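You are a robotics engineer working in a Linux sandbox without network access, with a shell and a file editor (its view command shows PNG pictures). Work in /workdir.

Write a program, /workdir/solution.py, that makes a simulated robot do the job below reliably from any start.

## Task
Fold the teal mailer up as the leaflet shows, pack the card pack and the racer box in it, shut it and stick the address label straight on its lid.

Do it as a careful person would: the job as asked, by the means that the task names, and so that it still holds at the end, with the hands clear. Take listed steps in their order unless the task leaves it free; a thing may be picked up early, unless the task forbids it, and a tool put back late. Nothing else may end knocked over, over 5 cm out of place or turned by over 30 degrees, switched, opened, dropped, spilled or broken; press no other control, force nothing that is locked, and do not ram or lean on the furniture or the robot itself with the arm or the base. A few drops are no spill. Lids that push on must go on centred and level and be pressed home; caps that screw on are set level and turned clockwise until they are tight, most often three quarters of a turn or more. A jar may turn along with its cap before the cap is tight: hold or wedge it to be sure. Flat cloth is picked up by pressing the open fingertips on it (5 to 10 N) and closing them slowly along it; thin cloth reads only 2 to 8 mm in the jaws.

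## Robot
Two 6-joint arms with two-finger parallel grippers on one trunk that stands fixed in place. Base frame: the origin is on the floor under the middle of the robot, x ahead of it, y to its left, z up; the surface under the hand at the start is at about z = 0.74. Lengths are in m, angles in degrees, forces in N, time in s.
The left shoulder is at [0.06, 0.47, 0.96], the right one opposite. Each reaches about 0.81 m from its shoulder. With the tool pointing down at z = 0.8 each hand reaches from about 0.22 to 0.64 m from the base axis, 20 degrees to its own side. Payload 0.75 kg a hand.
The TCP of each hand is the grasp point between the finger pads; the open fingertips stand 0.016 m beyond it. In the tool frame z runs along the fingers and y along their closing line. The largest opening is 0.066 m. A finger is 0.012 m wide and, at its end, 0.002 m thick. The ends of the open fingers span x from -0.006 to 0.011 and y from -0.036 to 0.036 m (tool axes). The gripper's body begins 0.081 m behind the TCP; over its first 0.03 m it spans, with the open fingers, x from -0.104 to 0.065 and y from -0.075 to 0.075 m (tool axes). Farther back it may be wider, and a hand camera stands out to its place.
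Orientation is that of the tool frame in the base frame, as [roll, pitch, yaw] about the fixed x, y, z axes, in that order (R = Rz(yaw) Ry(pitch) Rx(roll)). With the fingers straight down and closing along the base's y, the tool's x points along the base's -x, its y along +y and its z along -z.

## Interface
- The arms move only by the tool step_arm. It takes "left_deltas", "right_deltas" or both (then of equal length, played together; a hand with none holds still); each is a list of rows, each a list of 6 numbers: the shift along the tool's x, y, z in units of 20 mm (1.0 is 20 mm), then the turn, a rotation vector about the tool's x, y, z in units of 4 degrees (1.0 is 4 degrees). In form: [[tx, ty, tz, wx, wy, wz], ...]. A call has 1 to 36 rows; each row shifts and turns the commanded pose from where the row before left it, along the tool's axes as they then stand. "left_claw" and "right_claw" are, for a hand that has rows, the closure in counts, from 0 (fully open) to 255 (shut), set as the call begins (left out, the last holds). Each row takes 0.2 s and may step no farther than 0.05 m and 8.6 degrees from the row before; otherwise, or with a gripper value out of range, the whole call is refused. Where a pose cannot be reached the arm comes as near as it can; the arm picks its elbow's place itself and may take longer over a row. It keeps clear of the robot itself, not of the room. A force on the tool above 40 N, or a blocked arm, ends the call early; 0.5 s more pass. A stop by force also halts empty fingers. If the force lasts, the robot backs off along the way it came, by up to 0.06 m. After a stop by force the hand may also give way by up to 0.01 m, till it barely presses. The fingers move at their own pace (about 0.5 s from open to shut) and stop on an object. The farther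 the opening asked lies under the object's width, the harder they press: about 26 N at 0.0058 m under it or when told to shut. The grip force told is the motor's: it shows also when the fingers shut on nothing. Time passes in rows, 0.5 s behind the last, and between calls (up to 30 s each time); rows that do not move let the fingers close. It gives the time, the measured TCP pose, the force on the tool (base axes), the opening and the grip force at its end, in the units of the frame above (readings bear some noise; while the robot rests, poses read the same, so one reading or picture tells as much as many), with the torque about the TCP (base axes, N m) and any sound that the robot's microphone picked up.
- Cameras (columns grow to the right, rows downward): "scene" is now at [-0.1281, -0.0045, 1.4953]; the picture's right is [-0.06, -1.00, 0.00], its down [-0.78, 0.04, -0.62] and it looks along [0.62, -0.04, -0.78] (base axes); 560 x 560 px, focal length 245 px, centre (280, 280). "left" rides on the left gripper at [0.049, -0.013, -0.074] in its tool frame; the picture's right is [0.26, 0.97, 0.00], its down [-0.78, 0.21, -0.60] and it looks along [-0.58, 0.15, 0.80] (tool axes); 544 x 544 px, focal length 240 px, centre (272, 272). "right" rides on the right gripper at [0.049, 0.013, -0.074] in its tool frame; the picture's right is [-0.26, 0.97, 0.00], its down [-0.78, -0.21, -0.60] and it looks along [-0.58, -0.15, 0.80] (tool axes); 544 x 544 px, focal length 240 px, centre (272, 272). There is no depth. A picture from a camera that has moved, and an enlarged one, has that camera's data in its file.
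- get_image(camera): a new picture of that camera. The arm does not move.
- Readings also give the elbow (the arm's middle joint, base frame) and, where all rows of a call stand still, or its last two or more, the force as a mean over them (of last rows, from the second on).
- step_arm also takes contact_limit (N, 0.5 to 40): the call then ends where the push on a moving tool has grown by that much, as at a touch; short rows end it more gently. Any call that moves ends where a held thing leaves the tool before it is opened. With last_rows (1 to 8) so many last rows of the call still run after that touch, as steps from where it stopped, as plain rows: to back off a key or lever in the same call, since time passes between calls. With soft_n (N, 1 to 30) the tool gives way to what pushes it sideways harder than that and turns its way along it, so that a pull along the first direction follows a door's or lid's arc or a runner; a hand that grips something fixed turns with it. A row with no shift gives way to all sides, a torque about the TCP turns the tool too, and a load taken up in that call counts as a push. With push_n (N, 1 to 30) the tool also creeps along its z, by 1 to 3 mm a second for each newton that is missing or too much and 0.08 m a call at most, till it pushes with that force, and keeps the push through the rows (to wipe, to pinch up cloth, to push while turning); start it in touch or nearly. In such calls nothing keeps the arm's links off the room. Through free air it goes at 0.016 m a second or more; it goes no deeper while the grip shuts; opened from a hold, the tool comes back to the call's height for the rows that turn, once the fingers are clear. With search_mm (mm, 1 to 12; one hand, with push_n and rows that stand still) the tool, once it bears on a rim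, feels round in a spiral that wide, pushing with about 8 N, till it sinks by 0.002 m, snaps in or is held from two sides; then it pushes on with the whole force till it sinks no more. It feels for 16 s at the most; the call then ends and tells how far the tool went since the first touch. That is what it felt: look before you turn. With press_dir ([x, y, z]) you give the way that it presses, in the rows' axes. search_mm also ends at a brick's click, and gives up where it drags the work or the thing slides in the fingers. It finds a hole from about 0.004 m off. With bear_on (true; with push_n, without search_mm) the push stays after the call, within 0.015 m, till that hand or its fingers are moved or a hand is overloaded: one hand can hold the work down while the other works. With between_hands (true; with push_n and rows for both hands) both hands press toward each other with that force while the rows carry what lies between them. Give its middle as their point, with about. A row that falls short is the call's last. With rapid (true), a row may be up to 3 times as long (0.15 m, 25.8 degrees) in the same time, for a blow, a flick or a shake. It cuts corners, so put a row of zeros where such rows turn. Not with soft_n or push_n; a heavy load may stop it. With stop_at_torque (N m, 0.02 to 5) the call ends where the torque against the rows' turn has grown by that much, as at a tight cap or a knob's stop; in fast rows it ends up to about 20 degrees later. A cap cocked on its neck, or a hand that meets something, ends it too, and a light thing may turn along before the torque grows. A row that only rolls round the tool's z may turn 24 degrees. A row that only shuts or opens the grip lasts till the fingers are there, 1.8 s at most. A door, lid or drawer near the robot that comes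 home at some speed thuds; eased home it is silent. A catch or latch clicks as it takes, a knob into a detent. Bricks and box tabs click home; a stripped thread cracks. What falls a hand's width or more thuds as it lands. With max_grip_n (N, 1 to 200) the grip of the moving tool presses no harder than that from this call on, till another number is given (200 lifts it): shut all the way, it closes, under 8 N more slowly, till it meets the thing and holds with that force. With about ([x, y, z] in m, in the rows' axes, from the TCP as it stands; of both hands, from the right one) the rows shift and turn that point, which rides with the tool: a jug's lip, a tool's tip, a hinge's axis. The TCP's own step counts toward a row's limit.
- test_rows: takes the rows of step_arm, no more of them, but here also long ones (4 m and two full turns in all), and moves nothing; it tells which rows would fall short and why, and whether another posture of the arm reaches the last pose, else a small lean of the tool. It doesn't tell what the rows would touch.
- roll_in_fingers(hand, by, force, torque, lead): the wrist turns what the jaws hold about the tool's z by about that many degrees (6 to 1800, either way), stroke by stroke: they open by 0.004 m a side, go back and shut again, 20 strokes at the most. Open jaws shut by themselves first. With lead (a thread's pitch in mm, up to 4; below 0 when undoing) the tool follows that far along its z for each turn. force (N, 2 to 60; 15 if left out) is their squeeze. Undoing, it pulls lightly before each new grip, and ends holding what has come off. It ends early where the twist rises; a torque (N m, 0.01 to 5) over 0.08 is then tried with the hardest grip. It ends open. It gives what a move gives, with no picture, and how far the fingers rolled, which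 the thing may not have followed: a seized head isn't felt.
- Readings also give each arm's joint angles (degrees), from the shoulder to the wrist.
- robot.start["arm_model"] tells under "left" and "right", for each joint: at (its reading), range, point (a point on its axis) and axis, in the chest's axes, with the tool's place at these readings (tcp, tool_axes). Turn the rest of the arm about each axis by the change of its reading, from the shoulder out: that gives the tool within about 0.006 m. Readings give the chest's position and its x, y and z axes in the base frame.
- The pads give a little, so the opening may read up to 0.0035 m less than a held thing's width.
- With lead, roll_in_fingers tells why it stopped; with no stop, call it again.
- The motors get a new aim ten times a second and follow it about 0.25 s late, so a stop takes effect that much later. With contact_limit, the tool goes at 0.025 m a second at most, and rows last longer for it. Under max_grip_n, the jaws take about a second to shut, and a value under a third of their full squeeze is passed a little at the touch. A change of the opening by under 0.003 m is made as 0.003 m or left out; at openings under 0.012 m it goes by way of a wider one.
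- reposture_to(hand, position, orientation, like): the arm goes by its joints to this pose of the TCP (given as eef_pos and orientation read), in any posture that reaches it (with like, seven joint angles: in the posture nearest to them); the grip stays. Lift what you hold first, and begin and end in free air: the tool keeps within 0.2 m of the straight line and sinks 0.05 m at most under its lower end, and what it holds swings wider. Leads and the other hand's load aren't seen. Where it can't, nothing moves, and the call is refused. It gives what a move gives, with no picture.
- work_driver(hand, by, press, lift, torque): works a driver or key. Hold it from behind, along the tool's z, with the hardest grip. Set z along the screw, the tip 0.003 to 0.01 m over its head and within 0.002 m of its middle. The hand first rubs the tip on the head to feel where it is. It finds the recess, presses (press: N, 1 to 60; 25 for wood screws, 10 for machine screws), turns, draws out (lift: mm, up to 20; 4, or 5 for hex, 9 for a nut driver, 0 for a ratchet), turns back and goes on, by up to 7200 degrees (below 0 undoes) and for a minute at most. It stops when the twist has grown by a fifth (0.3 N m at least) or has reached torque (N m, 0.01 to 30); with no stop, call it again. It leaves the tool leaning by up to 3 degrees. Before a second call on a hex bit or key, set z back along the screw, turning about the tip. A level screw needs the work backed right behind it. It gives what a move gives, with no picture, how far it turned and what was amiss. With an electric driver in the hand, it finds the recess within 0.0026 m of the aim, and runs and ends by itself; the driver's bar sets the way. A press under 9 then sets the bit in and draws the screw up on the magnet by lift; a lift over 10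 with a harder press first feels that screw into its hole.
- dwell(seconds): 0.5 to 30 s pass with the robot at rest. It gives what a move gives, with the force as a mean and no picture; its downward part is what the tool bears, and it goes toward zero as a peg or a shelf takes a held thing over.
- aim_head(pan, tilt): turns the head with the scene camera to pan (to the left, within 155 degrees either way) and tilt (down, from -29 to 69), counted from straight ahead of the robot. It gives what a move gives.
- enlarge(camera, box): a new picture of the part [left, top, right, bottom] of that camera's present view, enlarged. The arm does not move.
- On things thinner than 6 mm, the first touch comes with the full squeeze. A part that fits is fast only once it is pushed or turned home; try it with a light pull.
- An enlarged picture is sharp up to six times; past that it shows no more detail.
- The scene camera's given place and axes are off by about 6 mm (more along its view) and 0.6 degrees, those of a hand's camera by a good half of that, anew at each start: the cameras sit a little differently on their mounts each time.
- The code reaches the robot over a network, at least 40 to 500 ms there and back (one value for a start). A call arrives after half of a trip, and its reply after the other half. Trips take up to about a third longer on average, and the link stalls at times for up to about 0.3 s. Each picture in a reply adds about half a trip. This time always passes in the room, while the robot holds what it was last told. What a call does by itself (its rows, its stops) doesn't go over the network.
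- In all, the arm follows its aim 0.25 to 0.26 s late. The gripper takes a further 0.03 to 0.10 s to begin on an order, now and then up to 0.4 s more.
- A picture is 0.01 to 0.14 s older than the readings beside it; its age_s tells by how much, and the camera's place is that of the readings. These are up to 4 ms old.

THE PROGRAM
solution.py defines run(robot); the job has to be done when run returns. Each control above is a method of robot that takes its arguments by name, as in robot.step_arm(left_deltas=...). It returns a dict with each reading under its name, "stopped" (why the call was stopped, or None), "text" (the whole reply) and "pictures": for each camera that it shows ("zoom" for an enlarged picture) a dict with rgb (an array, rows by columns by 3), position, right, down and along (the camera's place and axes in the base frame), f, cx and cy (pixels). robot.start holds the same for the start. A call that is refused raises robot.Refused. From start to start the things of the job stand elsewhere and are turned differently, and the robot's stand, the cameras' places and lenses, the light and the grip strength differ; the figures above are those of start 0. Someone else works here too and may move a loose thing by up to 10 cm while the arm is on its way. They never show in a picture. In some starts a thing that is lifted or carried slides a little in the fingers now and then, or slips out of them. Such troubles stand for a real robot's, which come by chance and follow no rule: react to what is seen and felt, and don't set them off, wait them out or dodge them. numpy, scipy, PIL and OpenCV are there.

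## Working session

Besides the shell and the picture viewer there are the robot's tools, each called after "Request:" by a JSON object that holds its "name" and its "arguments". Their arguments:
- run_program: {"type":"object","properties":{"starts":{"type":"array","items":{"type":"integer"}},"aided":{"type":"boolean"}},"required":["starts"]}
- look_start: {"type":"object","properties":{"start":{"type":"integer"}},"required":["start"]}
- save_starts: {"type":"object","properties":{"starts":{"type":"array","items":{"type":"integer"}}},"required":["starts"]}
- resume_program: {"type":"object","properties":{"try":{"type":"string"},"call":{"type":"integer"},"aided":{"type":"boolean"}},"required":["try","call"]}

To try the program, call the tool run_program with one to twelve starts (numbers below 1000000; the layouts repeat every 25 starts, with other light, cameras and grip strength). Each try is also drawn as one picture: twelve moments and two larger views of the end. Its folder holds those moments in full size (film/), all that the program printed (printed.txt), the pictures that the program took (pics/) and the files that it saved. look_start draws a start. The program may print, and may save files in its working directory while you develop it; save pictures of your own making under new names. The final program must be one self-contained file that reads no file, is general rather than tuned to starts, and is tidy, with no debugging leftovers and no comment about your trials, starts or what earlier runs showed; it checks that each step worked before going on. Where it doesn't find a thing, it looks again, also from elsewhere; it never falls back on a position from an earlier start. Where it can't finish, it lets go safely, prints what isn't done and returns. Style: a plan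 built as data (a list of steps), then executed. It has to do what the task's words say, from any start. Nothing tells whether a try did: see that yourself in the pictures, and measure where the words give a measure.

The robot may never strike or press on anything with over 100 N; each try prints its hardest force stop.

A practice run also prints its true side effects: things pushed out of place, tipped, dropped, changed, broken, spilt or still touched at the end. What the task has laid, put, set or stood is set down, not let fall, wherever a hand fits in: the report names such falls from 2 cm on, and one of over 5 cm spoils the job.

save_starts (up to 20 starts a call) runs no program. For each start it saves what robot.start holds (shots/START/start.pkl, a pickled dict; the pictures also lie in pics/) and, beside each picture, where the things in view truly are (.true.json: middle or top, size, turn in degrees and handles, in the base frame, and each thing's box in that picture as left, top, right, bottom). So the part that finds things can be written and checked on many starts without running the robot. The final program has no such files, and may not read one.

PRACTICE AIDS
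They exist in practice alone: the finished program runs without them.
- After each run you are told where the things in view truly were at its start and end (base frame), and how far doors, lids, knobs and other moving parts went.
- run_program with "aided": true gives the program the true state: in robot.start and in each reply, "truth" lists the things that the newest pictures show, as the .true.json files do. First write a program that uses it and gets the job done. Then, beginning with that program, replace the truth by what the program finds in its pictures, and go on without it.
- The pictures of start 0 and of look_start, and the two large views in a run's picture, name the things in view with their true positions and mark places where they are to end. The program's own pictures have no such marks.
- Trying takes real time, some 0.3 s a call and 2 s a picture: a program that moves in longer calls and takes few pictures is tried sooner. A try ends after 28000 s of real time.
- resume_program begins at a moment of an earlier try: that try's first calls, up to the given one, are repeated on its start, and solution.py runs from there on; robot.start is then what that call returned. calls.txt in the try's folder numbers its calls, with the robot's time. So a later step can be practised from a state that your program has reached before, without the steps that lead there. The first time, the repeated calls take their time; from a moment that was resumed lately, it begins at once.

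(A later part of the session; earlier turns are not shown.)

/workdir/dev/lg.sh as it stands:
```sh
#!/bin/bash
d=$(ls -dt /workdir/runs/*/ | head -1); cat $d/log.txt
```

```bash
cd /workdir/src; ls ../runs/096_start108/pics/*_zoom.png | sed 's/.*\///' | tail -22 | tr '\n' ' '; echo; ls ../runs/096_start106/pics/*.png | sed 's/.*\///' | awk -F_ '$1>290 && $1<430' | tr '\n' ' '; sed -n 300,400p ../runs/096_start106/calls.txt | cut -c1-150 | head -100
```

```text
697_zoom.png 727_zoom.png 731_zoom.png 759_zoom.png 764_zoom.png 800_zoom.png 804_zoom.png 816_zoom.png 818_zoom.png 830_zoom.png 832_zoom.png 843_zoom.png 845_zoom.png 864_zoom.png 869_zoom.png 870_zoom.png 887_zoom.png 892_zoom.png 908_zoom.png 911_zoom.png 913_zoom.png 960_zoom.png 
296_zoom.png 297_left.png 298_right.png 301_zoom.png 324_zoom.png 325_left.png 326_right.png 330_zoom.png 351_zoom.png 352_left.png 353_right.png 355_zoom.png 371_zoom.png 372_left.png 373_right.png 375_zoom.png 396_zoom.png 397_left.png 398_right.png 401_zoom.png 408_zoom.png 412_zoom.png 424_zoom.png 300 533.5 s dwell
301 536.5 s step_arm
302 539.5 s step_arm
303 543.3 s step_arm
304 546.1 s step_arm
305 547.7 s step_arm
306 550.1 s step_arm
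307 551.7 s step_arm
308 553.9 s reposture_to
309 556.2 s reposture_to
310 557.2 s step_arm
311 557.2 s enlarge
312 557.4 s get_image
313 557.5 s get_image
314 564.4 s step_arm
315 564.5 s enlarge
316 566.5 s step_arm
317 567.5 s step_arm
318 568.5 s step_arm
319 569.5 s step_arm
320 571.1 s step_arm
321 573.1 s step_arm
322 574.0 s step_arm
323 575.0 s step_arm
324 576.0 s step_arm
325 577.0 s step_arm
326 578.0 s step_arm
327 579.6 s step_arm
328 582.4 s step_arm
329 586.6 s step_arm
330 586.6 s enlarge
331 586.8 s get_image
332 586.9 s get_image
333 592.7 s step_arm
334 592.8 s enlarge
335 594.9 s step_arm
336 595.9 s step_arm
337 596.8 s step_arm
338 597.8 s step_arm
339 599.4 s step_arm
340 600.4 s step_arm
341 603.2 s step_arm
342 610.6 s step_arm
343 612.8 s step_arm
344 614.4 s step_arm
345 616.0 s step_arm
346 623.4 s step_arm
347 625.6 s step_arm
348 627.2 s step_arm
349 630.6 s step_arm
350 631.6 s step_arm
351 633.2 s step_arm
352 636.0 s step_arm
353 640.2 s step_arm
354 640.2 s enlarge
355 640.4 s get_image
356 640.5 s get_image
357 646.2 s step_arm
358 646.3 s enlarge
359 648.4 s step_arm
360 649.4 s step_arm
361 650.4 s step_arm
362 651.4 s step_arm
363 652.9 s step_arm
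364 653.9 s step_arm
365 654.0 s enlarge
366 656.3 s step_arm
367 660.1 s step_arm
368 661.5 s step_arm
369 661.6 s enlarge
370 663.0 s step_arm
371 665.5 s step_arm
372 666.8 s step_arm
373 669.2 s step_arm
374 671.0 s step_arm
375 672.0 s step_arm
376 675.4 s step_arm
377 676.6 s step_arm
378 678.4 s step_arm
379 683.4 s step_arm
380 683.5 s enlarge
381 685.9 s step_arm
382 687.5 s step_arm
383 689.5 s step_arm
384 691.1 s step_arm
385 692.1 s step_arm
386 693.7 s step_arm
387 695.1 s step_arm
388 696.7 s step_arm
389 698.0 s step_arm
390 699.6 s step_arm
391 700.6 s step_arm
392 704.8 s step_arm
393 707.8 s step_arm
394 709.2 s step_arm
395 710.4 s reposture_to
396 711.4 s step_arm
397 712.4 s step_arm
398 714.0 s step_arm
399 716.8 s step_arm
```

```bash
cd /workdir/src; cat d0_dev.py; cat mk.py
```

```text
# ---- dev layer
import pickle, os, time
np.set_printoptions(precision=2, suppress=True, linewidth=220)
LOG = open('log.txt', 'w') if not os.environ.get('OFFLINE') else None
def note(*a): print(*a, file=LOG, flush=True)
def short(n): return ''.join(x[0] for x in n.split())
class Spy:
    def __init__(s, robot, n=0):
        s._r = robot; s.start = robot.start; s.Refused = robot.Refused; s.n = n; s.truth = {}; s.now = {}; s.fresh = set(); s.eat(robot.start); s.last = robot.start
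    def eat(s, r):
        if r.get('truth'):
            s.now = {x['name'].replace('teal mailer ', '').replace('lid wing', 'wing'): x for x in r['truth']}
            for k, x in s.now.items():
                if k in s.truth and k not in PANELS and 'centre' in x and 'centre' in s.truth[k]:
                    d = (vec(*x['centre']) - s.truth[k]['centre']) * 1000
                    if norm(d) > 15 and k != LABEL: note('   jump', s.n, k, d.round(), round(x.get('yaw', 0) - s.truth[k].get('yaw', 0)), 'tilt', x.get('tilt'))
            s.truth.update(s.now); s.fresh |= set(s.now)
    def __getattr__(s, k):
        f = getattr(s._r, k)
        def g(**a):
            s.n += 1; r = f(**a); s.eat(r); s.last = r if 'clock' in r and 'left_eef_pos' in r else s.last
            if r.get('stopped'): note('STOP', s.n, r['stopped'][:110])
            for kk, v in r.items():
                if not ('times; it has' in kk or kk.startswith(('left_', 'right_', 'chest', 'head', 'left joints', 'right joints', 'stopped')) or kk in ('text', 'clock', 'truth', 'pictures', 'arm_model', 'stops so far', 'taken')): note('NOTE', s.n, kk, ':', v)
            return r
        return g
    def angles(s):
        return ' '.join(f"{short(k)}={x['now']:.0f}" for k, x in s.now.items() if 'now' in x and abs(x['now']) > 1.5)
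    def mailer(s):
        m = s.truth['teal mailer']
        return Mailer(m['centre'][0] * 1000, m['centre'][1] * 1000, m['yaw'] + 90, {k: x['now'] for k, x in s.truth.items() if k in PANELS and 'now' in x})
def true_things(t):
    out = {}
    for n, extra in (('card pack', 90), ('racer box', 0), (LABEL, 90)):
        if n in t: x = t[n]; out[n] = Block(on_table(x['centre'][0] * 1000, x['centre'][1] * 1000, x['yaw'] + extra, x['centre'][2] * 1000 - SIZES[n][2] / 2 - TABLE), SIZES[n])
    return out
KINDS = (Arm, Rig, Mailer, Job, Block, Picture, Pinch)
def plain(o):
    if isinstance(o, Picture): return ('@', 'Picture', dict(camera=o.camera, focal=o.focal, centre=o.centre, rgb=[0] * len(o.rgb)))
    if isinstance(o, KINDS): return ('@', type(o).__name__, plain({k: v for k, v in o.__dict__.items() if k != 'robot'}))
    if isinstance(o, dict): return {k: plain(v) for k, v in o.items()}
    return o
def full(o):
    if isinstance(o, tuple) and len(o) == 3 and isinstance(o[0], str) and o[0] == '@':
        x = object.__new__(globals()[o[1]]); x.__dict__.update(full(o[2])); return x
    if isinstance(o, dict): return {k: full(v) for k, v in o.items()}
    return o
def save(job):
    r = job.rig.robot; pickle.dump((plain(job), r.n, r.truth), open(f'ck_{r.n}.pkl', 'wb'))
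def restore(blob, robot):
    j, n, truth = pickle.loads(blob); job = full(j); job.rig.robot = None
    for a in job.rig.arm.values(): a.__dict__.setdefault('bias', np.zeros(6)); a.__dict__.setdefault('push', np.zeros(3))
    job.rig.__dict__.setdefault('stopped', []); job.__dict__.setdefault('finger_room', 6.0); job.__dict__.setdefault('doubted', None); job.__dict__.setdefault('feeder_yaw', job.label and yaw_of(job.label.frame))
    if robot is not None:
        job.rig.robot = Spy(robot, n); job.rig.robot.truth = truth | job.rig.robot.truth
    return job
def guarded(f):
    def run(robot):
        try: f(restore(CK, robot) if CK else Job(Spy(robot)))
        except Exception:
            import traceback; note("\n".join(l[:170] for l in traceback.format_exc().splitlines() if "^^" not in l and "~~" not in l)[-900:])
    return run
COUNT = {}; MOST = [5]; SNAP = [False]; UNTIL = [99]; T0 = time.time()
def _snap(job, h, X=None, span=220):
    job.rig.close_up(job.rig.arm[h].tip[:3, 3] if X is None else X, span); R = job.rig.robot
    if X is None and LABEL in R.now: L = R.now[LABEL]; note('  snap', R.n, *[L.get(k) for k in ('centre', 'yaw', 'tilt')], job.rig.arm[h].tip[:3, 3].round(), job.rig.arm[h].force.round())
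def _say(job, h='right', panel='floor', outward=EZ):
    R = job.rig.robot; a = job.rig.arm[h]
    if SNAP[0]:
        job.snap(h, carry(job.mailer.frame, (0, 0, 60)), 420); m = R.mailer(); t = a.tip; t = t @ shift(0, np.sign(t[:3, 1] @ outward) * a.width / 2, 0)
        note('  say', R.n, f"{R.angles()} at {(m.place).round()} tip {carry(inv(m.frames()[list(PANELS).index(panel)]),t[:3,3]).round(1)} F {a.force.round()} w {a.width:.1f}")
def _begin(job, step, attempts):
    R = job.rig.robot; COUNT[step.name] = COUNT.get(step.name, 0) + 1
    if COUNT[step.name] > (MOST[0] if 'slide' not in step.name else 12): raise Stuck('dev limit')
    save(job); note(f'== {R.n} t{R.last.get("clock"):.0f} r{time.time()-T0:.0f} {step.name} #{attempts}')
def _seen(job, pictures, m):
    R = job.rig.robot
    if pictures: pickle.dump(dict(cams=[p.camera for p in pictures], job=plain(job), seen=m and plain(m), truth=R.truth), open(f'look_{R.n}.pkl', 'wb'))
    if m is None: return
    t = R.mailer() if 'teal mailer' in R.truth else m
    note('look' if pictures else ' glance', R.n, m.place.round(), (m.place - t.place).round(), ' '.join(f"{short(k)}={v:.0f}" + (f"/{t.angles[k]:.0f}" if k in R.fresh and abs(v - t.angles[k]) > 2.5 else '' if k in R.fresh else '?') for k, v in m.angles.items() if (abs(v) > 4 or abs(t.angles[k]) > 4) and (v != 90 or k in R.fresh and abs(t.angles[k] - 90) > 5)))
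    R.fresh = set()
def _seen_thing(job, name, b, *more):
    R = job.rig.robot; t = true_things(R.truth).get(name, b); drift = (job.mailer.place - R.mailer().place) if 'teal mailer' in R.truth else vec(0, 0, 0)
    note('  thing', R.n, name[:5], b.frame[:3, 3].round(), round(yaw_of(b.frame)), 'err', ((b.frame - t.frame)[:3, 3] - (*drift[:2], 0)).round(1), round(wrap(yaw_of(b.frame) - yaw_of(t.frame) - drift[2], 180), 1), *[np.round(x, 2) for x in more])
Job.say, Job.snap, Job.begin, Job.seen, Job.seen_thing = _say, _snap, _begin, _seen, _seen_thing
@guarded
def run(job):
    plan = build_plan()
    for job.index in range(getattr(job, 'index', 0), min(len(plan), UNTIL[0])):
        try: achieve(job, plan[job.index])
        except (Setback, Stuck) as trouble:
            note('GAVE UP', trouble); let_go_of_all(job); return
    save(job); note('DONE', job.rig.robot.n, job.rig.robot.last.get('clock'), round(time.time() - T0))
#!/usr/bin/env python3
# mk.py [extra code or file] [run call]  -> solution.py
import sys,glob,base64,pickle,py_compile,os
os.chdir('/workdir/src')
s=''.join(open(f).read() for f in sorted(glob.glob('s[0-9]*.py')))+open('d0_dev.py').read()
if len(sys.argv)>2:
    d=sorted(glob.glob(f'/workdir/runs/{sys.argv[2]}*'))[0]; b=open(f'{d}/ck_{sys.argv[3]}.pkl','rb').read()
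    s+=f"import base64\nCK=base64.b64decode({base64.b64encode(b)!r})\n"; print('resume',os.path.basename(d),'call',pickle.loads(b)[1])
else: s+="CK=None\n"
x=sys.argv[1] if len(sys.argv)>1 else ''
open('/workdir/solution.py','w').write(s+(open(x).read() if x.endswith('.py') else x+'\n')); py_compile.compile('/workdir/solution.py',doraise=True); print('built')
```

```bash
cd /workdir/src; python3 - <<'EOF'
import cv2,numpy as np
R='/workdir/runs/'
L=[('096_start108','764_zoom'),('096_start106','396_zoom'),('096_start106','408_zoom'),('096_start106','412_zoom'),('096_start106','424_zoom')]
import glob
for r in ('096_start106','096_start105'):
    print(sorted(int(f.split('/')[-1].split('_')[0]) for f in glob.glob(R+r+'/pics/*_zoom.png'))[-60:])
ims=[]
for r,n in L:
    im=cv2.imread(R+r+'/pics/'+n+'.png'); h=len(im); im=im[int(.2*h):int(.85*h),int(.15*h):int(.8*h)]; im=cv2.resize(im,(500,500),interpolation=cv2.INTER_CUBIC); im=np.clip(255*(im/255.)**0.75,0,255).astype('uint8')
    cv2.putText(im,r[-3:]+' '+n,(3,14),0,0.5,(0,255,255),1); ims.append(im)
zs=sorted(glob.glob(R+'096_start106/pics/*_zoom.png'),key=lambda f:int(f.split('/')[-1].split('_')[0])); f=[z for z in zs if int(z.split('/')[-1].split('_')[0])>424][0]
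im=cv2.imread(f); h=len(im); im=im[int(.2*h):int(.85*h),int(.15*h):int(.8*h)]; im=cv2.resize(im,(500,500),interpolation=cv2.INTER_CUBIC); im=np.clip(255*(im/255.)**0.75,0,255).astype('uint8'); ims.append(im)
cv2.imwrite('/workdir/v/a.png',np.vstack([np.hstack(ims[:3]),np.hstack(ims[3:])]))
EOF
```

```text
[96, 101, 113, 118, 130, 135, 160, 165, 180, 184, 197, 202, 213, 218, 231, 236, 265, 269, 279, 284, 296, 301, 324, 330, 351, 355, 371, 375, 396, 401, 408, 412, 424, 448, 452, 459, 463, 467, 485, 489, 497, 501, 505, 523, 527, 534, 538, 542, 566, 570, 584, 588, 595, 599, 603, 627, 631, 638, 642, 659]
[277, 289, 294, 314, 320, 342, 347, 361, 366, 384, 388, 395, 400, 411, 435, 440, 444, 448, 452, 476, 480, 488, 493, 507, 511, 529, 533, 541, 551, 569, 573, 583, 587, 602, 605, 619, 632, 635, 638, 651, 665, 668, 672, 694, 698, 728, 732, 762, 766, 796, 800, 822, 824, 825, 841, 845, 859, 862, 864, 923]
```

View /workdir/v/a.png

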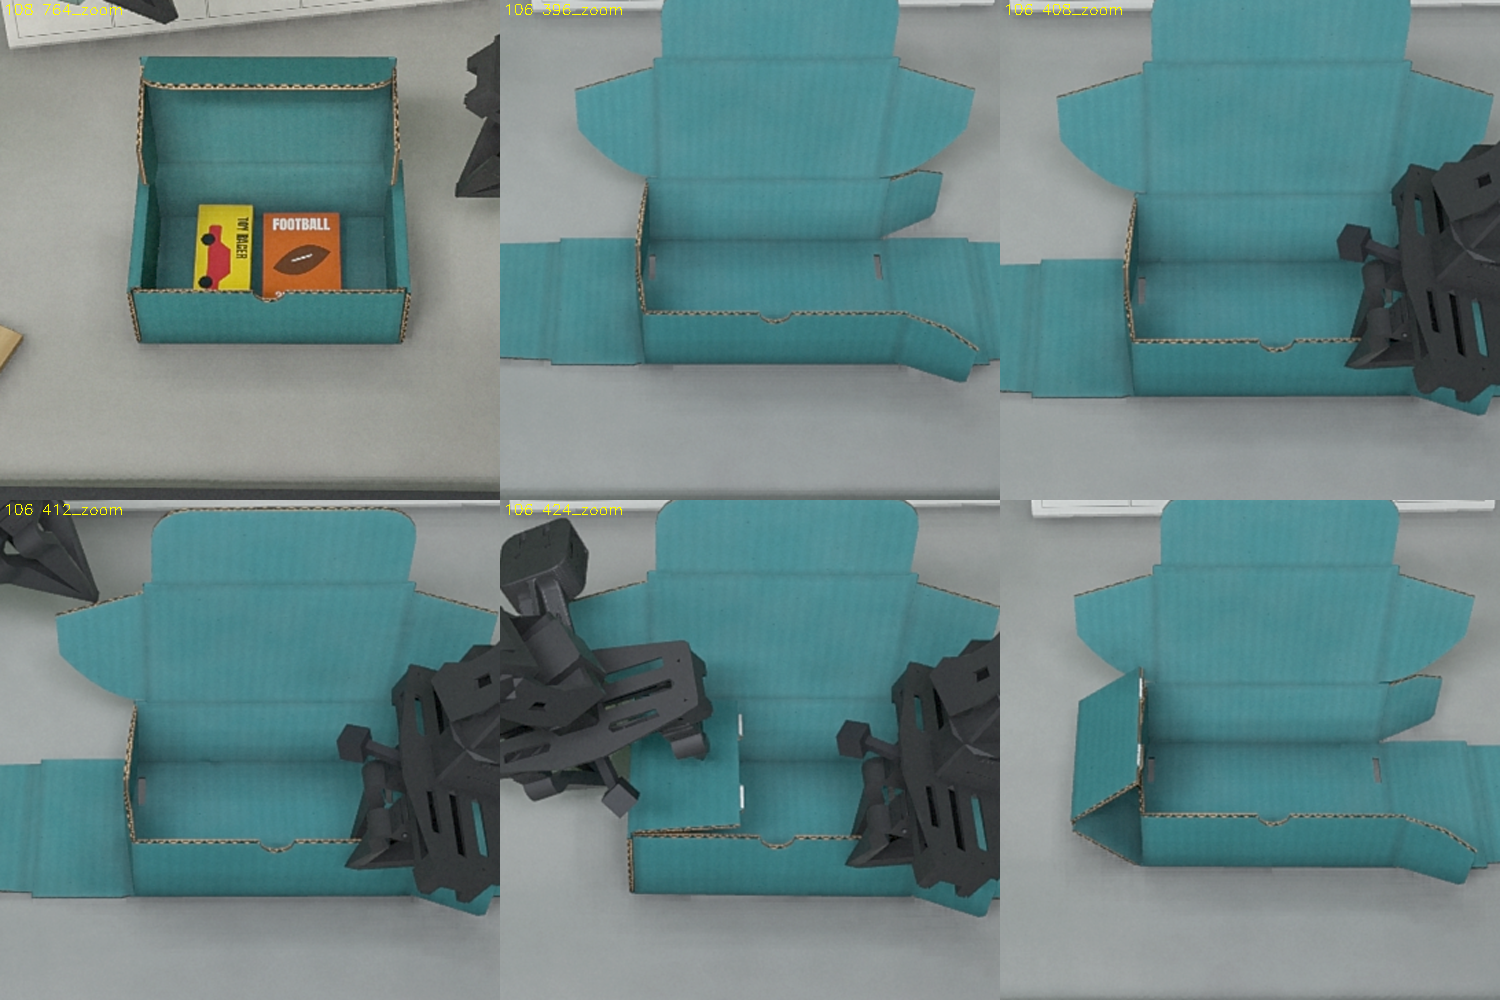

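```bash
cd /workdir/src; python3 mk.py "SNAP[0]=True; MOST[0]=3; UNTIL[0]=8"; cat lg.sh steps.sh; cat s1_core.py
```

```text
built
#!/bin/bash
# lg.sh RUN [from] [to] : compact log
f=$(ls -d /workdir/runs/$1*|head -1)/log.txt
awk -v a=${2:-0} -v b=${3:-99999} '/^== /{on=($2>=a && $2<b)} on' $f | grep -vE "${F:-quality|  check}" | cut -c1-${W:-170} | sed -E 's/\.([] ])/\1/g; s/ +/ /g; s/\[ /[/g; s/ \]/]/g'
#!/bin/bash
# steps.sh RUN : one line of step names per start
for d in /workdir/runs/$1*; do echo -n "$(basename $d | sed 's/.*start//'): "; grep -E '^== |SETBACK|GAVE UP|DONE|STOP|Error' $d/log.txt | sed -E 's/^== ([0-9]+) t[0-9]+ r[0-9]+ /\1 /; s/slide the mailer into place for the .*/s/; s/ #.*//; s/ the / /g; s/ as a handle//; s/ wall over.*//; s/ wall home//; s/ of lid//; s/fold //; s/^STOP [0-9]+ .*held thing.*/slip/; s/^SETBACK .*/!/; s/ off its.*//; s/ on lid//; s/left/L/; s/right/R/' | awk 'NR>4' | sed -E 's/^[0-9]+ s$/s/' | tr '\n' ',' | cut -c1-900; echo; done
"""Fold the teal mailer, pack it, shut it and label it.

Lengths are in mm and angles in degrees unless a name says otherwise. The mailer's own frame has its
origin under the middle of its floor, X towards the lid, Y to the left and Z up.
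"""
import itertools
from contextlib import suppress
from functools import partial

import cv2
import numpy as np
from scipy.ndimage import binary_fill_holes, map_coordinates
from scipy.optimize import least_squares, minimize
from scipy.spatial.transform import Rotation

TABLE = 740.0
HANDS = ('left', 'right')
SIDE = {'left': 1, 'right': -1}
OTHER = {'left': 'right', 'right': 'left'}
EX, EY, EZ = np.eye(3)
inv = np.linalg.inv
norm = np.linalg.norm


class Setback(Exception):
    """A step went wrong in a way that another attempt may mend."""


class Slip(Setback):
    """What was between the fingers has left them."""


class Moved(Setback):
    """A thing is no longer where it was seen."""


class Stuck(Exception):
    """A step has failed too often."""


MISHAPS = (Setback, ValueError, cv2.error)         # the last two arise where a picture gives a fit nothing to go by


# ---------------------------------------------------------------- geometry

def vec(*values):
    return np.array(values, float)


def sin(degrees):
    return np.sin(np.radians(degrees))


def cos(degrees):
    return np.cos(np.radians(degrees))


def wrap(degrees, period=360):
    return (degrees + period / 2) % period - period / 2


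def unit(v):
    return np.asarray(v, float) / norm(v)


def spin(rotvec):
    """Rotation matrix of a rotation vector in radians."""
    return cv2.Rodrigues(np.asarray(rotvec, float))[0]


def rotvec_of(rotation):
    return Rotation.from_matrix(rotation[:3, :3]).as_rotvec()


def turn(axis, degrees):
    return spin(unit(axis) * np.radians(degrees))


def pose(rotation=np.eye(3), place=(0, 0, 0)):
    result = np.eye(4)
    result[:3, :3], result[:3, 3] = rotation, place
    return result


def shift(x=0.0, y=0.0, z=0.0):
    return pose(place=(x, y, z))


def nudge(six):
    """Pose of a shift in mm followed by a rotation vector in degrees."""
    return pose(spin(np.radians(six[3:])), six[:3])


def about(point, axis, degrees):
    rotation = turn(axis, degrees)
    return pose(rotation, point - rotation @ point)


def on_table(x, y, yaw, z=0.0):
    return pose(turn(EZ, yaw), (x, y, TABLE + z))


def yaw_of(frame):
    return np.degrees(np.arctan2(frame[1, 0], frame[0, 0]))


def carry(frame, points):
    return np.asarray(points, float) @ frame[:3, :3].T + frame[:3, 3]


def gap(a, b):
    """Distance and angle between two poses."""
    return norm(a[:3, 3] - b[:3, 3]), np.degrees(norm(rotvec_of(a[:3, :3].T @ b[:3, :3])))


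def between(a, b, share):
    rotation = a[:3, :3] @ spin(share * rotvec_of(a[:3, :3].T @ b[:3, :3]))
    return pose(rotation, a[:3, 3] + share * (b[:3, 3] - a[:3, 3]))


def pieces(a, b, stride, twist):
    distance, angle = gap(a, b)
    return max(1, int(np.ceil(max(distance / stride, angle / twist) - 1e-6)))


def attitude(lean_x, lean_y, camera):
    """Tool axes of a hand that leans towards X and Y by these angles, its camera on the side of this bearing."""
    z = -unit([np.tan(np.radians(lean_x)), np.tan(np.radians(lean_y)), 1])
    y = unit(np.cross(z, [cos(camera), sin(camera), 0]))
    return np.column_stack([np.cross(y, z), y, z])


# ---------------------------------------------------------------- arms

TIP = shift(3.7, 0, 16)            # the point between the ends of the fingers, in the tool frame
OPEN = 66.0


class Arm:
    """One arm: its kinematics, the errors found in them, and the lag that friction gives its joints."""

    JOINTS = [0, 1, 3, 4, 5, 6]
    STIFFNESS = vec(110, 190, 170, 30, 60, 15) * 1000
    SAG = vec(0, 2.35, 1.3, 6, 3, 0)              # degrees for each metre that the hand's weight hangs out
    PLAY = vec(0.17, 0.01, -0.03, 0.15, 0.17, 0.19)
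    EASY = np.radians([45, 15, 80, 0, 70, 0])

    def __init__(self, name, start):
        model = {key: np.array(value, float) for key, value in start['arm_model'][name].items()
                 if key in ('at', 'range', 'point', 'axis', 'tcp', 'tool_axes')}
        chest = vec(*start['chest position'])
        self.name = name
        self.zero = np.radians(model['at'][self.JOINTS])
        self.limits = np.radians(model['range'][self.JOINTS])
        self.points = (model['point'][self.JOINTS] + chest) * 1000
        self.axes = np.array([unit(axis) for axis in model['axis'][self.JOINTS]])
        self.tool = pose(Rotation.from_matrix(model['tool_axes'].T).as_matrix(), (model['tcp'] + chest) * 1000)
        self.base, self.offsets = np.eye(4), np.zeros(6)
        self.extra_sag, self.extra_play = np.zeros(6), np.zeros(6)
        self.read(start)
        self.mount = self.told_mount = inv(self.told) @ Picture(start['pictures'][name]).camera
        self.asked = OPEN
        self.restart()

    def chain(self, q):
        """Tool pose and Jacobian at these joint angles."""
        frame, axes, points = np.eye(4), [], []
        for axis, point, angle in zip(self.axes, self.points, q - self.zero):
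            axes.append(frame[:3, :3] @ axis)
            points.append(carry(frame, point))
            rotation = spin(axis * angle)
            frame = frame @ pose(rotation, point - rotation @ point)
        frame = frame @ self.tool
        return frame, np.vstack([np.cross(axes, frame[:3, 3] - np.array(points)).T, np.transpose(axes)])

    def solve(self, target, q):
        """Joint angles near q that give this tool pose, and what they miss it by."""
        weights = vec(1, 1, 1, 200, 200, 200)
        for _ in range(60):
            frame, jacobian = self.chain(q)
            error = np.r_[target[:3, 3] - frame[:3, 3], rotvec_of(target @ inv(frame))] * weights
            if norm(error) < 0.01:
                break
            jacobian = jacobian * weights[:, None]
            step = jacobian.T @ np.linalg.solve(jacobian @ jacobian.T + 10 * np.eye(6), error)
            q = q + step / max(1, np.abs(step).max() / 0.3)
        return q, norm(error)

    def true_tool(self, q):
        return self.base @ self.chain(q + self.offsets)[0]

    @property
    def tip(self):
        return self.true_tool(self.q) @ TIP

    @property
    def flipped(self):
        return self.q[4] < 0

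    def joints_for(self, tip, near=None, flipped=False):
        """Motor angles that bring the fingertips to this pose: near the given ones, or with the wrist bent this way."""
        q, miss = self.solve(inv(self.base) @ tip @ inv(TIP), self.EASY if near is None else near + self.offsets)
        if near is None:
            q = wrap(q, 2 * np.pi)
            if (q[4] < 0) != flipped:
                q = self.solve(inv(self.base) @ tip @ inv(TIP),
                               wrap(q * vec(1, 1, 1, 1, -1, 1) + vec(0, 0, 0, np.pi, 0, np.pi), 2 * np.pi))[0]
        q = q - self.offsets
        if miss > 1 or np.minimum(q - self.limits[:, 0], self.limits[:, 1] - q).min() < np.radians(1):
            raise Setback(f'the {self.name} hand cannot reach {tip[:3, 3].round()}')
        return q

    def halfway(self, q):
        """The posture between the present one and q in which the tool is on its straight way."""
        middle, place = (self.q + q) / 2, (self.chain(self.q)[0] + self.chain(q)[0])[:3, 3] / 2
        for _ in range(20):
            frame, jacobian = self.chain(middle)
            middle[:3] += 0.3 * np.linalg.solve(jacobian[:3, :3], place - frame[:3, 3])
        return middle

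    def reaches(self, *path, flipped=False):
        q = None
        try:
            for tip in path:
                q = self.joints_for(tip, q, flipped)
        except Setback:
            return False
        return True

    def digs_in(self, tip, heading):
        """Whether friction on a fingertip that slides this way over the table would bend the arm down and jam it."""
        jacobian = self.chain(self.solve(inv(self.base) @ tip @ inv(TIP), self.EASY)[0])[1][:3]
        give = jacobian[2] / self.STIFFNESS @ jacobian.T
        return give @ unit(heading) > 0.24 * give[2]

    def read(self, reply):
        reading = {key[len(self.name) + 1:]: value for key, value in reply.items() if key.startswith(self.name + '_')}
        rotation = Rotation.from_euler('xyz', reading['orientation'], degrees=True).as_matrix()
        self.told = pose(rotation, vec(*reading['eef_pos']) * 1000)
        self.q = self.solve(self.told, np.radians(reading['joint angles'])[self.JOINTS])[0]
        self.force = vec(*reading.get('mean force', reading['force']))  # dev
        self.width = reading['width'] * 1000

    def restart(self, command=None):
        """Take the present place as the goal. After a stop the robot does so too, and makes up for the arm's weight."""
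        self.command = self.told if command is None else command
        self.bias = self.lag(self.q)[0] * (command is None)
        self.aim = self.solve(self.command, self.q)[0] + self.bias
        self.goal, self.push, self.synced = self.tip, np.zeros(3), command is not None

    def command_for(self, aim):
        return self.chain(aim - self.bias)[0]

    def lag(self, q):
        """By how much the joints hang under their aims, and by how much more friction holds them back."""
        frame, jacobian = self.chain(q)
        lever = (jacobian[2] - 120 * np.cross(jacobian[3:].T, frame[:3, 2])[:, 2]) / 1000
        return (np.radians(self.SAG * lever) + self.extra_sag,
                np.radians(self.PLAY + 1.6 * np.abs(lever)) + self.extra_play)

    def aims_along(self, path, force):
        """Motor aims that lead the fingertips along the path in spite of friction, pushing with this force."""
        sag, play = self.lag(self.q)
        drag = np.clip((self.aim - self.q - sag) / play, -1, 1)
        q, aims, self.run = self.q, [], np.zeros(6)
        for tip in path:
            step = self.joints_for(tip, q) - q
            q = q + step
            self.run = np.where(step * self.run < 0, step, self.run + step)
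            drag = np.clip(drag + step / np.radians(0.04), -1, 1)
            sag, play = self.lag(q)
            aims.append(q + sag + play * drag + self.chain(q)[1][:3].T @ force / self.STIFFNESS)
        return aims

    def learn_lag(self):
        """After a move through free air, note by how much each joint has stayed behind its aim."""
        sag, play = self.lag(self.q)
        way = np.sign(self.run) * (np.abs(self.run) > np.radians(0.08))
        surprise = np.clip(self.aim - self.q - sag - play * way, -0.01, 0.01) * np.abs(way)
        self.extra_sag = np.clip(self.extra_sag + 0.4 * surprise, -0.02, 0.02)
        self.extra_play = np.clip(self.extra_play + 0.06 * surprise * way, -0.001, 0.004)


class Rig:
    """Both arms and the cameras, moved by true fingertip poses."""

    def __init__(self, robot):
        self.robot = robot
        self.arm = {hand: Arm(hand, robot.start) for hand in HANDS}
        self.head, self.view, self.clicks, self.stopped = np.eye(4), None, 0, []

    def call(self, control, **arguments):
        try:
            reply = getattr(self.robot, control)(**arguments)
        except self.robot.Refused as refusal:
            raise Setback(f'{control} was refused: {refusal}')
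        if 'left_eef_pos' in reply:
            for arm in self.arm.values():
                arm.read(reply)
        self.clicks += str(reply.get('heard')).count('click')
        return reply

    @staticmethod
    def in_step(starts, goals, stride, twist):
        """Cut the hands' ways through their goals into equally many short pieces."""
        ways = {hand: [starts[hand]] for hand in goals}
        for i in range(max(map(len, goals.values()))):
            ends = {hand: (ways[hand][-1], goals[hand][min(i, len(goals[hand]) - 1)]) for hand in goals}
            count = max(pieces(*pair, stride, twist) for pair in ends.values())
            for hand, pair in ends.items():
                ways[hand] += [between(*pair, (k + 1) / count) for k in range(count)]
        return ways

    def move(self, goals, stride=25.0, width=None, force=None, free=False, rest=1, carrying=False, **options):
        """Lead the fingertips straight through their goals, a stride in each fifth of a second.

        goals, width and force are given by hand; free says that the move ends in free air. Unless something is
        being carried, the move goes on when card slips out of the fingers.
        """
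        goals = {hand: goal if isinstance(goal, list) else [goal] for hand, goal in goals.items()}
        pushes = {hand: (force or {}).get(hand, np.zeros(3)) if hand in goals else arm.push for hand, arm in self.arm.items()}
        waiting = {hand: arm.goal for hand, arm in self.arm.items() if hand not in goals}
        ways = self.in_step({hand: self.arm[hand].goal for hand in goals}, goals, stride, 6.5)
        aims = {hand: self.arm[hand].aims_along(way[1:], pushes[hand]) for hand, way in ways.items()}
        joints = np.hstack([[self.arm[hand].aim, *aims[hand]] for hand in goals])
        joints = np.vstack([np.linspace(a, b, int(np.degrees(np.abs(b - a).max()) / 10) + 2)[1:]
                            for a, b in zip(joints, joints[1:])])
        commands = self.in_step({hand: self.arm[hand].command for hand in goals},
                                {hand: [self.arm[hand].command_for(aim) for aim in joints[:, 6 * i:6 * i + 6]]
                                 for i, hand in enumerate(goals)}, 49, 8.4)
        try:
            self.play({hand: way + way[-1:] * rest for hand, way in commands.items()}, width or {}, options)
        except Slip:
            if carrying:
                raise
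            if waiting:
                self.move(waiting, force=pushes)
            reached = np.argmin([sum(sum(gap(way[i], self.arm[hand].tip)) for hand, way in ways.items())
                                 for i in range(max(map(len, ways.values())) - 1)])
            return self.move({hand: way[reached + 1:] for hand, way in ways.items()}, stride, width, force, free, rest,
                             **options)
        for hand in goals:
            arm = self.arm[hand]
            arm.command, arm.aim, arm.goal, arm.push = commands[hand][-1], aims[hand][-1], ways[hand][-1], pushes[hand]
            if free and arm.synced:
                arm.learn_lag()

    @staticmethod
    def rows(way):
        steps = [inv(a) @ b for a, b in zip(way, way[1:])]
        return [np.r_[step[:3, 3] / 20, np.degrees(rotvec_of(step)) / 4].tolist() for step in steps]

    def allows(self, hand, path):
        """Whether the robot, which keeps clear of its own body, would let the hand travel to this path and along it."""
        arm = self.arm[hand]
        if not arm.reaches(*path, flipped=arm.flipped):
            return False
        aims = arm.aims_along(self.routes({hand: path[0]}, 20)[hand] + path[1:], np.zeros(3))
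        way = [arm.command, *map(arm.command_for, aims)]
        return 'every row is in reach' in self.call('test_rows', **{f'{hand}_deltas': self.rows(way)})['text']

    def play(self, commands, width, options):
        rows = {hand: self.rows(way) for hand, way in commands.items()}
        claws = {f'{hand}_claw': int(round(255 * (1 - opening / OPEN))) for hand, opening in width.items()}
        for hand, opening in width.items():
            self.arm[hand].asked = opening
        for first in range(0, max(map(len, rows.values())), 36):
            deltas = {f'{hand}_deltas': rows[hand][first:first + 36] for hand in rows}
            reply = self.call('step_arm', **deltas, **claws, **options)
            trouble = reply['stopped'] or next((key for key in reply if 'out of reach' in key), None)
            if trouble:
                note('trouble', {hand: (np.degrees(self.arm[hand].q).round(), gap(self.arm[hand].told, commands[hand][min(first + 36, len(commands[hand]) - 1)])) for hand in rows})  # dev
                self.stopped = list(rows)
                for arm in self.arm.values():
                    arm.restart()
                raise (Slip if 'held thing' in trouble else Setback)(f'a move was stopped: {trouble}')

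    def grip(self, hand, width, rest=4, **options):
        self.play({hand: [self.arm[hand].command] * (rest + 1)}, {hand: width}, options)

    def settle(self, *hands, within=0.7):
        for _ in range(3):
            late = {hand: self.arm[hand].goal for hand in hands
                    if gap(self.arm[hand].tip, self.arm[hand].goal)[0] > within}
            if not late:
                break
            self.move(late, free=True)

    def insist(self, hand, push, most, within=2.5):
        """Push harder and harder, up to this many newtons, till the fingertips have got to their goal."""
        arm = self.arm[hand]
        for _ in range(4):
            short = (arm.goal - arm.tip)[:3, 3]
            note('insist', short.round(1), push.round(1))  # dev
            if norm(short) < within:
                break
            jacobian = arm.chain(arm.q)[1][:3]
            push = push + 0.7 * np.linalg.solve(jacobian / arm.STIFFNESS @ jacobian.T, short)
            push = push * min(1, most / norm(push))
            self.move({hand: arm.goal}, force={hand: push}, rest=2)
        return push

    def routes(self, goals, twist):
        """Straight ways to these poses on which the hands turn as their joints allow, by so many degrees a step."""
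        ends = {hand: (self.arm[hand].q, self.arm[hand].joints_for(goal, flipped=self.arm[hand].flipped))
                for hand, goal in goals.items()}
        count = max(int(np.degrees(np.abs(b - a).max()) / twist) + 1 for a, b in ends.values())
        ways = {}
        for hand, (a, b) in ends.items():
            arm, ways[hand] = self.arm[hand], []
            for share in np.linspace(0, 1, count + 1)[1:]:
                place = between(arm.goal, goals[hand], share)[:3, 3]
                ways[hand].append(pose((arm.true_tool(a + share * (b - a)) @ TIP)[:3, :3], place))
        return ways

    def travel(self, goals, width=None, **options):
        """Take the hands through free air to these poses."""
        self.move(self.routes(goals, 6), width=width, free=True, **{'stride': 35} | options)

    def reposture(self, hand, q):
        arm = self.arm[hand]
        tool = arm.chain(q)[0]
        self.call('reposture_to', hand=hand, position=(tool[:3, 3] / 1000).tolist(),
                  orientation=Rotation.from_matrix(tool[:3, :3]).as_euler('xyz', degrees=True).tolist(),
                  like=np.insert(np.degrees(q), 2, 0).tolist())
        arm.restart(tool)

    def anchor(self, hand, tip, flipped=False):
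        """Go to a pose in free air by its absolute place, after which the robot's aim is known exactly.

        A wrist that bends over to its other side would swing the hand far out, so that is done in two halves.
        """
        arm = self.arm[hand]
        q = arm.joints_for(tip, flipped=flipped)
        if flipped != arm.flipped:
            with suppress(Setback):
                self.reposture(hand, arm.halfway(q))
        self.reposture(hand, q)

    def enter(self, hand, path):
        """Go to the start of a path with the wrist bent the way that lets the hand follow it, if there is one."""
        for flipped in (False, True):
            if self.arm[hand].reaches(*path, flipped=flipped):
                self.anchor(hand, path[0], flipped)
                return True
        return False

    def picture(self, camera):
        picture = Picture(self.call('get_image', camera=camera)['pictures'][camera])
        if camera in HANDS:
            arm = self.arm[camera]
            picture.q, picture.camera = arm.q, arm.true_tool(arm.q) @ arm.mount
        else:
            picture.camera, self.view = picture.camera @ self.head, picture
        return picture

    def close_up(self, point, span):
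        """The head's view of this many millimetres round a point."""
        size = len(self.view.rgb)
        half = min(span * self.view.focal / carry(inv(self.view.camera), point)[2], size) / 2
        middle = np.clip(self.view.pixels(point), half, size - half)
        box = np.r_[middle - half, middle + half].astype(int).tolist()
        picture = Picture(self.call('enlarge', camera='scene', box=box)['pictures']['zoom'])
        picture.camera = self.view.camera
        return picture

    def correct_head(self, camera):
        self.head, self.view.camera = self.head @ inv(self.view.camera) @ camera, camera


class Picture:
    """A picture with the pose and lens of its camera."""

    def __init__(self, data):
        self.rgb = np.asarray(data['rgb'], np.float32)
        self.focal, self.centre = data['f'], vec(data['cx'], data['cy'])
        axes = np.column_stack([data['right'], data['down'], data['along']])
        self.camera = pose(Rotation.from_matrix(axes).as_matrix(), vec(*data['position']) * 1000)
        smooth = cv2.GaussianBlur(self.rgb, (0, 0), 0.6)
        red, green, blue = smooth.transpose(2, 0, 1)
        self.hsv = cv2.cvtColor(smooth, cv2.COLOR_RGB2HSV).transpose(2, 0, 1)
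        self.light = green
        self.teal = (np.minimum(green, 1.3 * blue) + np.minimum(blue, 1.3 * green)) / 2 - red
        self.tint = (np.minimum(green, blue) - red) / (np.maximum(green, blue) + 15)
        card = (self.tint > 0.25).astype(np.uint8)
        self.dim = 0.55 * np.percentile(green, 85)
        plain = (np.maximum(red, green) > self.dim) & (self.tint < 0.12)
        self.evidence = (card * 1.0 - plain * (1 - cv2.dilate(card, np.ones((7, 7)))))[::2, ::2]

    def pixels(self, points, camera=None):
        local = carry(inv(self.camera if camera is None else camera), points)
        return local[..., :2] / np.maximum(local[..., 2:], 1.0) * self.focal + self.centre

    def rays(self, pixels):
        flat = (np.asarray(pixels) - self.centre) / self.focal
        return np.concatenate([flat, np.ones_like(flat[..., :1])], -1) @ self.camera[:3, :3].T

    @staticmethod
    def sample(layer, pixels, outside=np.nan):
        return map_coordinates(layer, [pixels[..., 1] - 0.5, pixels[..., 0] - 0.5], order=1, cval=outside)
```

Request:
{"name": "run_program", "arguments": {"starts": [106], "aided": true}}

```text
start 106: the program ran to its end; ended at 737 s after 444 calls; force stops 0; side effects: none; picture: runs/097_start106/film.png
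truly, at the start (base frame, m): teal mailer middle [0.353, -0.168, 0.741], turned -39.0 degrees; card pack middle [0.346, 0.272, 0.758], turned 22.0 degrees; teal mailer inside top [0.356, -0.165, 0.743], turned -39.0 degrees; racer box middle [0.303, 0.395, 0.76], turned 15.0 degrees; address label middle [0.307, -0.506, 0.815], turned -92.0 degrees; teal mailer left lid wing middle [0.382, 0.036, 0.741], turned to 0.0 degrees (shut 90.0, open 0.0); teal mailer left back ear middle [0.319, -0.028, 0.741], turned to 0.0 degrees (shut 90.0, open 0.0); teal mailer left inner wall middle [0.2, -0.045, 0.741], turned to 0.0 degrees (shut 90.0, open 0.0); teal mailer left wall top middle [0.227, -0.067, 0.741], turned to 0.0 degrees (shut 90.0, open 0.0); teal mailer front wall middle [0.298, -0.237, 0.741], turned to 0.0 degrees (shut 90.0, open 0.0); teal mailer left outer wall middle [0.255, -0.089, 0.741], turned to -0.0 degrees (shut 90.0, open 0.0); teal mailer left front ear middle [0.209, -0.164, 0.741], turned to -0.0 degrees (shut 90.0, open 0.0); teal mailer back wall middle [0.409, -0.099, 0.741], turned to -0.0 degrees (shut 90.0, open 0.0); teal mailer lid middle [0.464, -0.031, 0.741], turned to -0.0 degrees (shut 90.0, open 0.0); teal mailer right outer wall middle [0.451, -0.247, 0.741], turned to -0.0 degrees (shut 90.0, open 0.0); teal mailer right front ear middle [0.388, -0.309, 0.741], turned to -0.0 degrees (shut 90.0, open 0.0)
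truly, at the end (base frame, m): teal mailer middle [0.392, -0.067, 0.741], turned -91.0 degrees; card pack middle [0.349, 0.277, 0.758], turned 23.0 degrees; teal mailer inside top [0.396, -0.067, 0.743], turned -91.0 degrees; racer box middle [0.304, 0.398, 0.76], turned 16.0 degrees; address label middle [0.307, -0.506, 0.815], turned -92.0 degrees; teal mailer right lid wing middle [0.45, -0.174, 0.862], turned to 0.0 degrees (shut 90.0, open 0.0); teal mailer right inner wall middle [0.389, -0.264, 0.743], turned to 0.8 degrees (shut 90.0, open 0.0); order board middle [0.325, 0.343, 0.744], turned 20.0 degrees; teal mailer right front ear middle [0.325, -0.179, 0.773], turned to -19.4 degrees (shut 90.0, open 0.0); teal mailer tuck flap middle [0.455, -0.068, 0.945], turned to 0.0 degrees (shut 90.0, open 0.0); teal mailer right wall top middle [0.389, -0.229, 0.742], turned to 1.0 degrees (shut 90.0, open 0.0); teal mailer right back ear middle [0.46, -0.18, 0.772], turned to -28.7 degrees (shut 90.0, open 0.0); teal mailer right outer wall middle [0.39, -0.193, 0.742], turned to 0.2 degrees (shut 90.0, open 0.0); teal mailer lid middle [0.452, -0.068, 0.861], turned to 0.1 degrees (shut 90.0, open 0.0); label feeder middle [0.348, -0.507, 0.777], turned -92.0 degrees; teal mailer left lid wing middle [0.454, 0.038, 0.862], turned to 0.1 degrees (shut 90.0, open 0.0)
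truly, parts that move: teal mailer left lid wing turns from 90 (shut) to 0 (open) degrees: 0 at the start, 0 to 0.1 on the way, 0.1 at the end; teal mailer left back ear turns from 90 (shut) to 0 (open) degrees: 0 at the start, -47.2 to 151.9 on the way, 89.5 at the end; teal mailer left inner wall turns from 90 (shut) to 0 (open) degrees: 0 at the start, 0 to 108.1 on the way, 88.8 at the end; teal mailer left wall top turns from 90 (shut) to 0 (open) degrees: 0 at the start, 0 to 99.5 on the way, 90.6 at the end; teal mailer front wall turns from 90 (shut) to 0 (open) degrees: 0 at the start, -0.2 to 150.9 on the way, 89.8 at the end; teal mailer left outer wall turns from 90 (shut) to 0 (open) degrees: -0 at the start, -0 to 90.4 on the way, 89.6 at the end; teal mailer left front ear turns from 90 (shut) to 0 (open) degrees: -0 at the start, -40.8 to 149.2 on the way, 89.5 at the end; teal mailer back wall turns from 90 (shut) to 0 (open) degrees: -0 at the start, -0 to 154.5 on the way, 88.1 at the end
```

```bash
cd /workdir/src; ./steps.sh 097; F="quality" ./lg.sh 097_start106 330 999 | tail -50
```

```text
106: s,s,s,109 raise L back ear,142 back wall,s,s,s,207 back wall,s,s,270 raise L front ear,299 front wall,s,343 L ears in,369 roll L side,slip,429 press L side,DONE 444 736.7 1138,

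== 343 t585 r886 fold the left ears in #0.0
 check 0.2 0.0 216 215
 say 352 lfe=149 fw=89 rfe=-19 lbe=5 bw=86 at [389 -68 0] tip [-73 128.8 -4.2] F [-0 2 3] w 0.0
 say 354 lfe=83 fw=89 rfe=-19 lbe=5 bw=86 at [389 -68 0] tip [-72.5 131 -10.7] F [7 -6 -7] w 0.0
 say 358 lbe=152 fw=89 rfe=-19 lfe=83 bw=82 at [388 -68 0] tip [70.5 132.5 -6.7] F [-5 6 5] w 0.0
 say 360 lbe=84 lfe=83 fw=89 rfe=-19 bw=82 at [388 -68 0] tip [68.2 133.8 -11] F [5 -5 -7] w 0.0
look 369 [389 -66 -1] [-1 2 0] fw=89 bw=82 lfe=89/83 lbe=85 rfe=-19 rbe=-29
== 369 t637 r971 roll the left side wall over the ears till its tabs click #0.0
 check 0.3 0.0 206 204
 glance 376 [390 -66 -1] [-1 1 0] fw=89 bw=82 lfe=89/83 lbe=85 rfe=-19 rbe=-29
 glance 380 [390 -66 -1] [-1 1 0] fw=89 bw=90 lfe=89/83 lbe=85 rfe=-19 rbe=-29
 jump 383 teal mailer [2 1 16] 0 tilt 7
 say 385 fw=86 rfe=-19 row=4 bw=90 rbe=-29 at [394 -69 -1] tip [1.4 222 20.6] F [-5 5 4] w 0.0
 jump 386 teal mailer [-2 0 -15] 0 tilt 0
 say 388 liw=8 fw=90 rfe=-19 lwt=8 low=18 bw=90 lbe=84 lfe=83 rbe=-29 at [392 -69 -1] tip [-0.1 207.2 40.6] F [-6 4 4] w 0.0
 say 390 liw=7 lwt=8 fw=90 rfe=-19 low=67 lbe=87 lfe=88 bw=88 at [393 -69 -1] tip [-0.8 206.6 -1.8] F [-6 6 2] w 0.0
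 say 394 lwt=76 liw=12 low=90 lbe=90 lfe=90 fw=90 rfe=-19 bw=88 at [393 -69 -1] tip [3.4 202.4 -1.9] F [-4 9 4] w 66.0
 glance 395 [392 -68 -1] [-1 1 -0] fw=89 bw=90 lfe=89 lbe=85/90 low=88 lwt=70/76 liw=20/12 rfe=-19 rbe=-29
 say 397 lwt=99 liw=13 low=90 lbe=90 lfe=90 fw=90 rfe=-19 bw=88 at [393 -69 -1] tip [2.4 207.2 -1.3] F [-2 4 6] w 56.0
 say 399 lwt=100 liw=33 low=90 lbe=90 lfe=90 fw=90 rfe=-19 bw=88 at [393 -70 -1] tip [5.1 203.4 -0.5] F [-4 7 6] w 42.3
 say 401 liw=60 low=90 lfe=90 lbe=90 lwt=99 fw=91 rfe=-19 bw=88 at [394 -70 -2] tip [2.4 95.8 13.1] F [-3 9 7] w 28.8
 say 403 liw=74 low=89 lfe=90 lbe=89 lwt=90 fw=91 rfe=-19 bw=88 at [393 -69 -1] tip [3.5 95.2 15.2] F [-1 5 4] w 23.0
STOP 404 stopped in row 4 (left hand): the held thing left the tool; the commanded pose is now the measured one
trouble {'left': (array([63., 45., 83., -42., 39., 89]), (np.float64(15.170356990573096), np.float64(1.4239016200961812)))}
 say 407 low=90 liw=108 lfe=90 lbe=90 lwt=70 fw=90 rfe=-19 bw=88 at [393 -69 -1] tip [3.6 95 15.2] F [-4 9 10] w 11.2
 say 409 low=90 liw=108 lfe=90 lbe=90 lwt=72 fw=89 rfe=-19 bw=87 at [393 -70 -1] tip [3.9 95.1 14.8] F [-4 6 11] w 8.5
 say 411 low=90 liw=105 lfe=90 lbe=90 lwt=75 fw=90 rfe=-19 bw=87 at [391 -69 0] tip [4.6 95.8 15.6] F [-4 9 1] w 8.8
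NOTE 412 heard : click, click
 say 413 low=90 liw=99 lfe=90 lbe=90 lwt=81 fw=89 rfe=-19 bw=88 at [391 -69 0] tip [3.5 95.9 5.9] F [-0 -1 13] w 9.0
 say 415 liw=98 low=90 lbe=90 lfe=90 lwt=81 fw=89 rfe=-19 bw=88 at [391 -70 -1] tip [5.5 101.9 17] F [1 -1 -6] w 26.0
look 429 [392 -67 -2] [-1 2 -1] low=89 lwt=90/81 liw=90/98 rfe=-20 rbe=-30
== 429 t718 r1118 press the left side wall home #0.0
 check 0.1 0.2 212 209
 say 439 lwt=91 low=90 liw=89 lbe=90 lfe=90 bw=88 fw=90 at [393 -69 -1] tip [-0.7 91.1 68.9] F [2 -1 20] w 0.0
look 444 [391 -65 -1] [-1 2 -0] low=89 rfe=-20 rbe=-30
DONE 444 736.7 1138
```

```bash
cd /workdir; cat > solution.py <<'EOF'
import numpy as np
def run(robot):
    s = robot.start
    print({k: s[k] for k in ('left_eef_pos', 'left_orientation', 'left_force', 'left_width', 'left_grip_force', 'right_eef_pos', 'right_force', 'right_width') if k in s})
    r = robot.get_image(camera='scene'); p = r['pictures']['scene']
    X = np.array([0.39, -0.03, 0.79]) - p['position']; u = p['f'] * X @ p['right'] / (X @ p['along']) + p['cx']; v = p['f'] * X @ p['down'] / (X @ p['along']) + p['cy']
    t = {}
    for r in (robot.enlarge(camera='scene', box=[int(u - 47), int(v - 47), int(u + 47), int(v + 47)]), robot.get_image(camera='left'), robot.get_image(camera='right')):
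        t.update({x['name']: x for x in r.get('truth', [])})
    print(' '.join(f"{''.join(w[0] for w in k.split()[2:])}={x['now']:.0f}" for k, x in t.items() if 'now' in x and abs(x['now']) > 1.5), t['teal mailer']['centre'], t['teal mailer']['yaw'])
EOF
```

```text
(no output)
```

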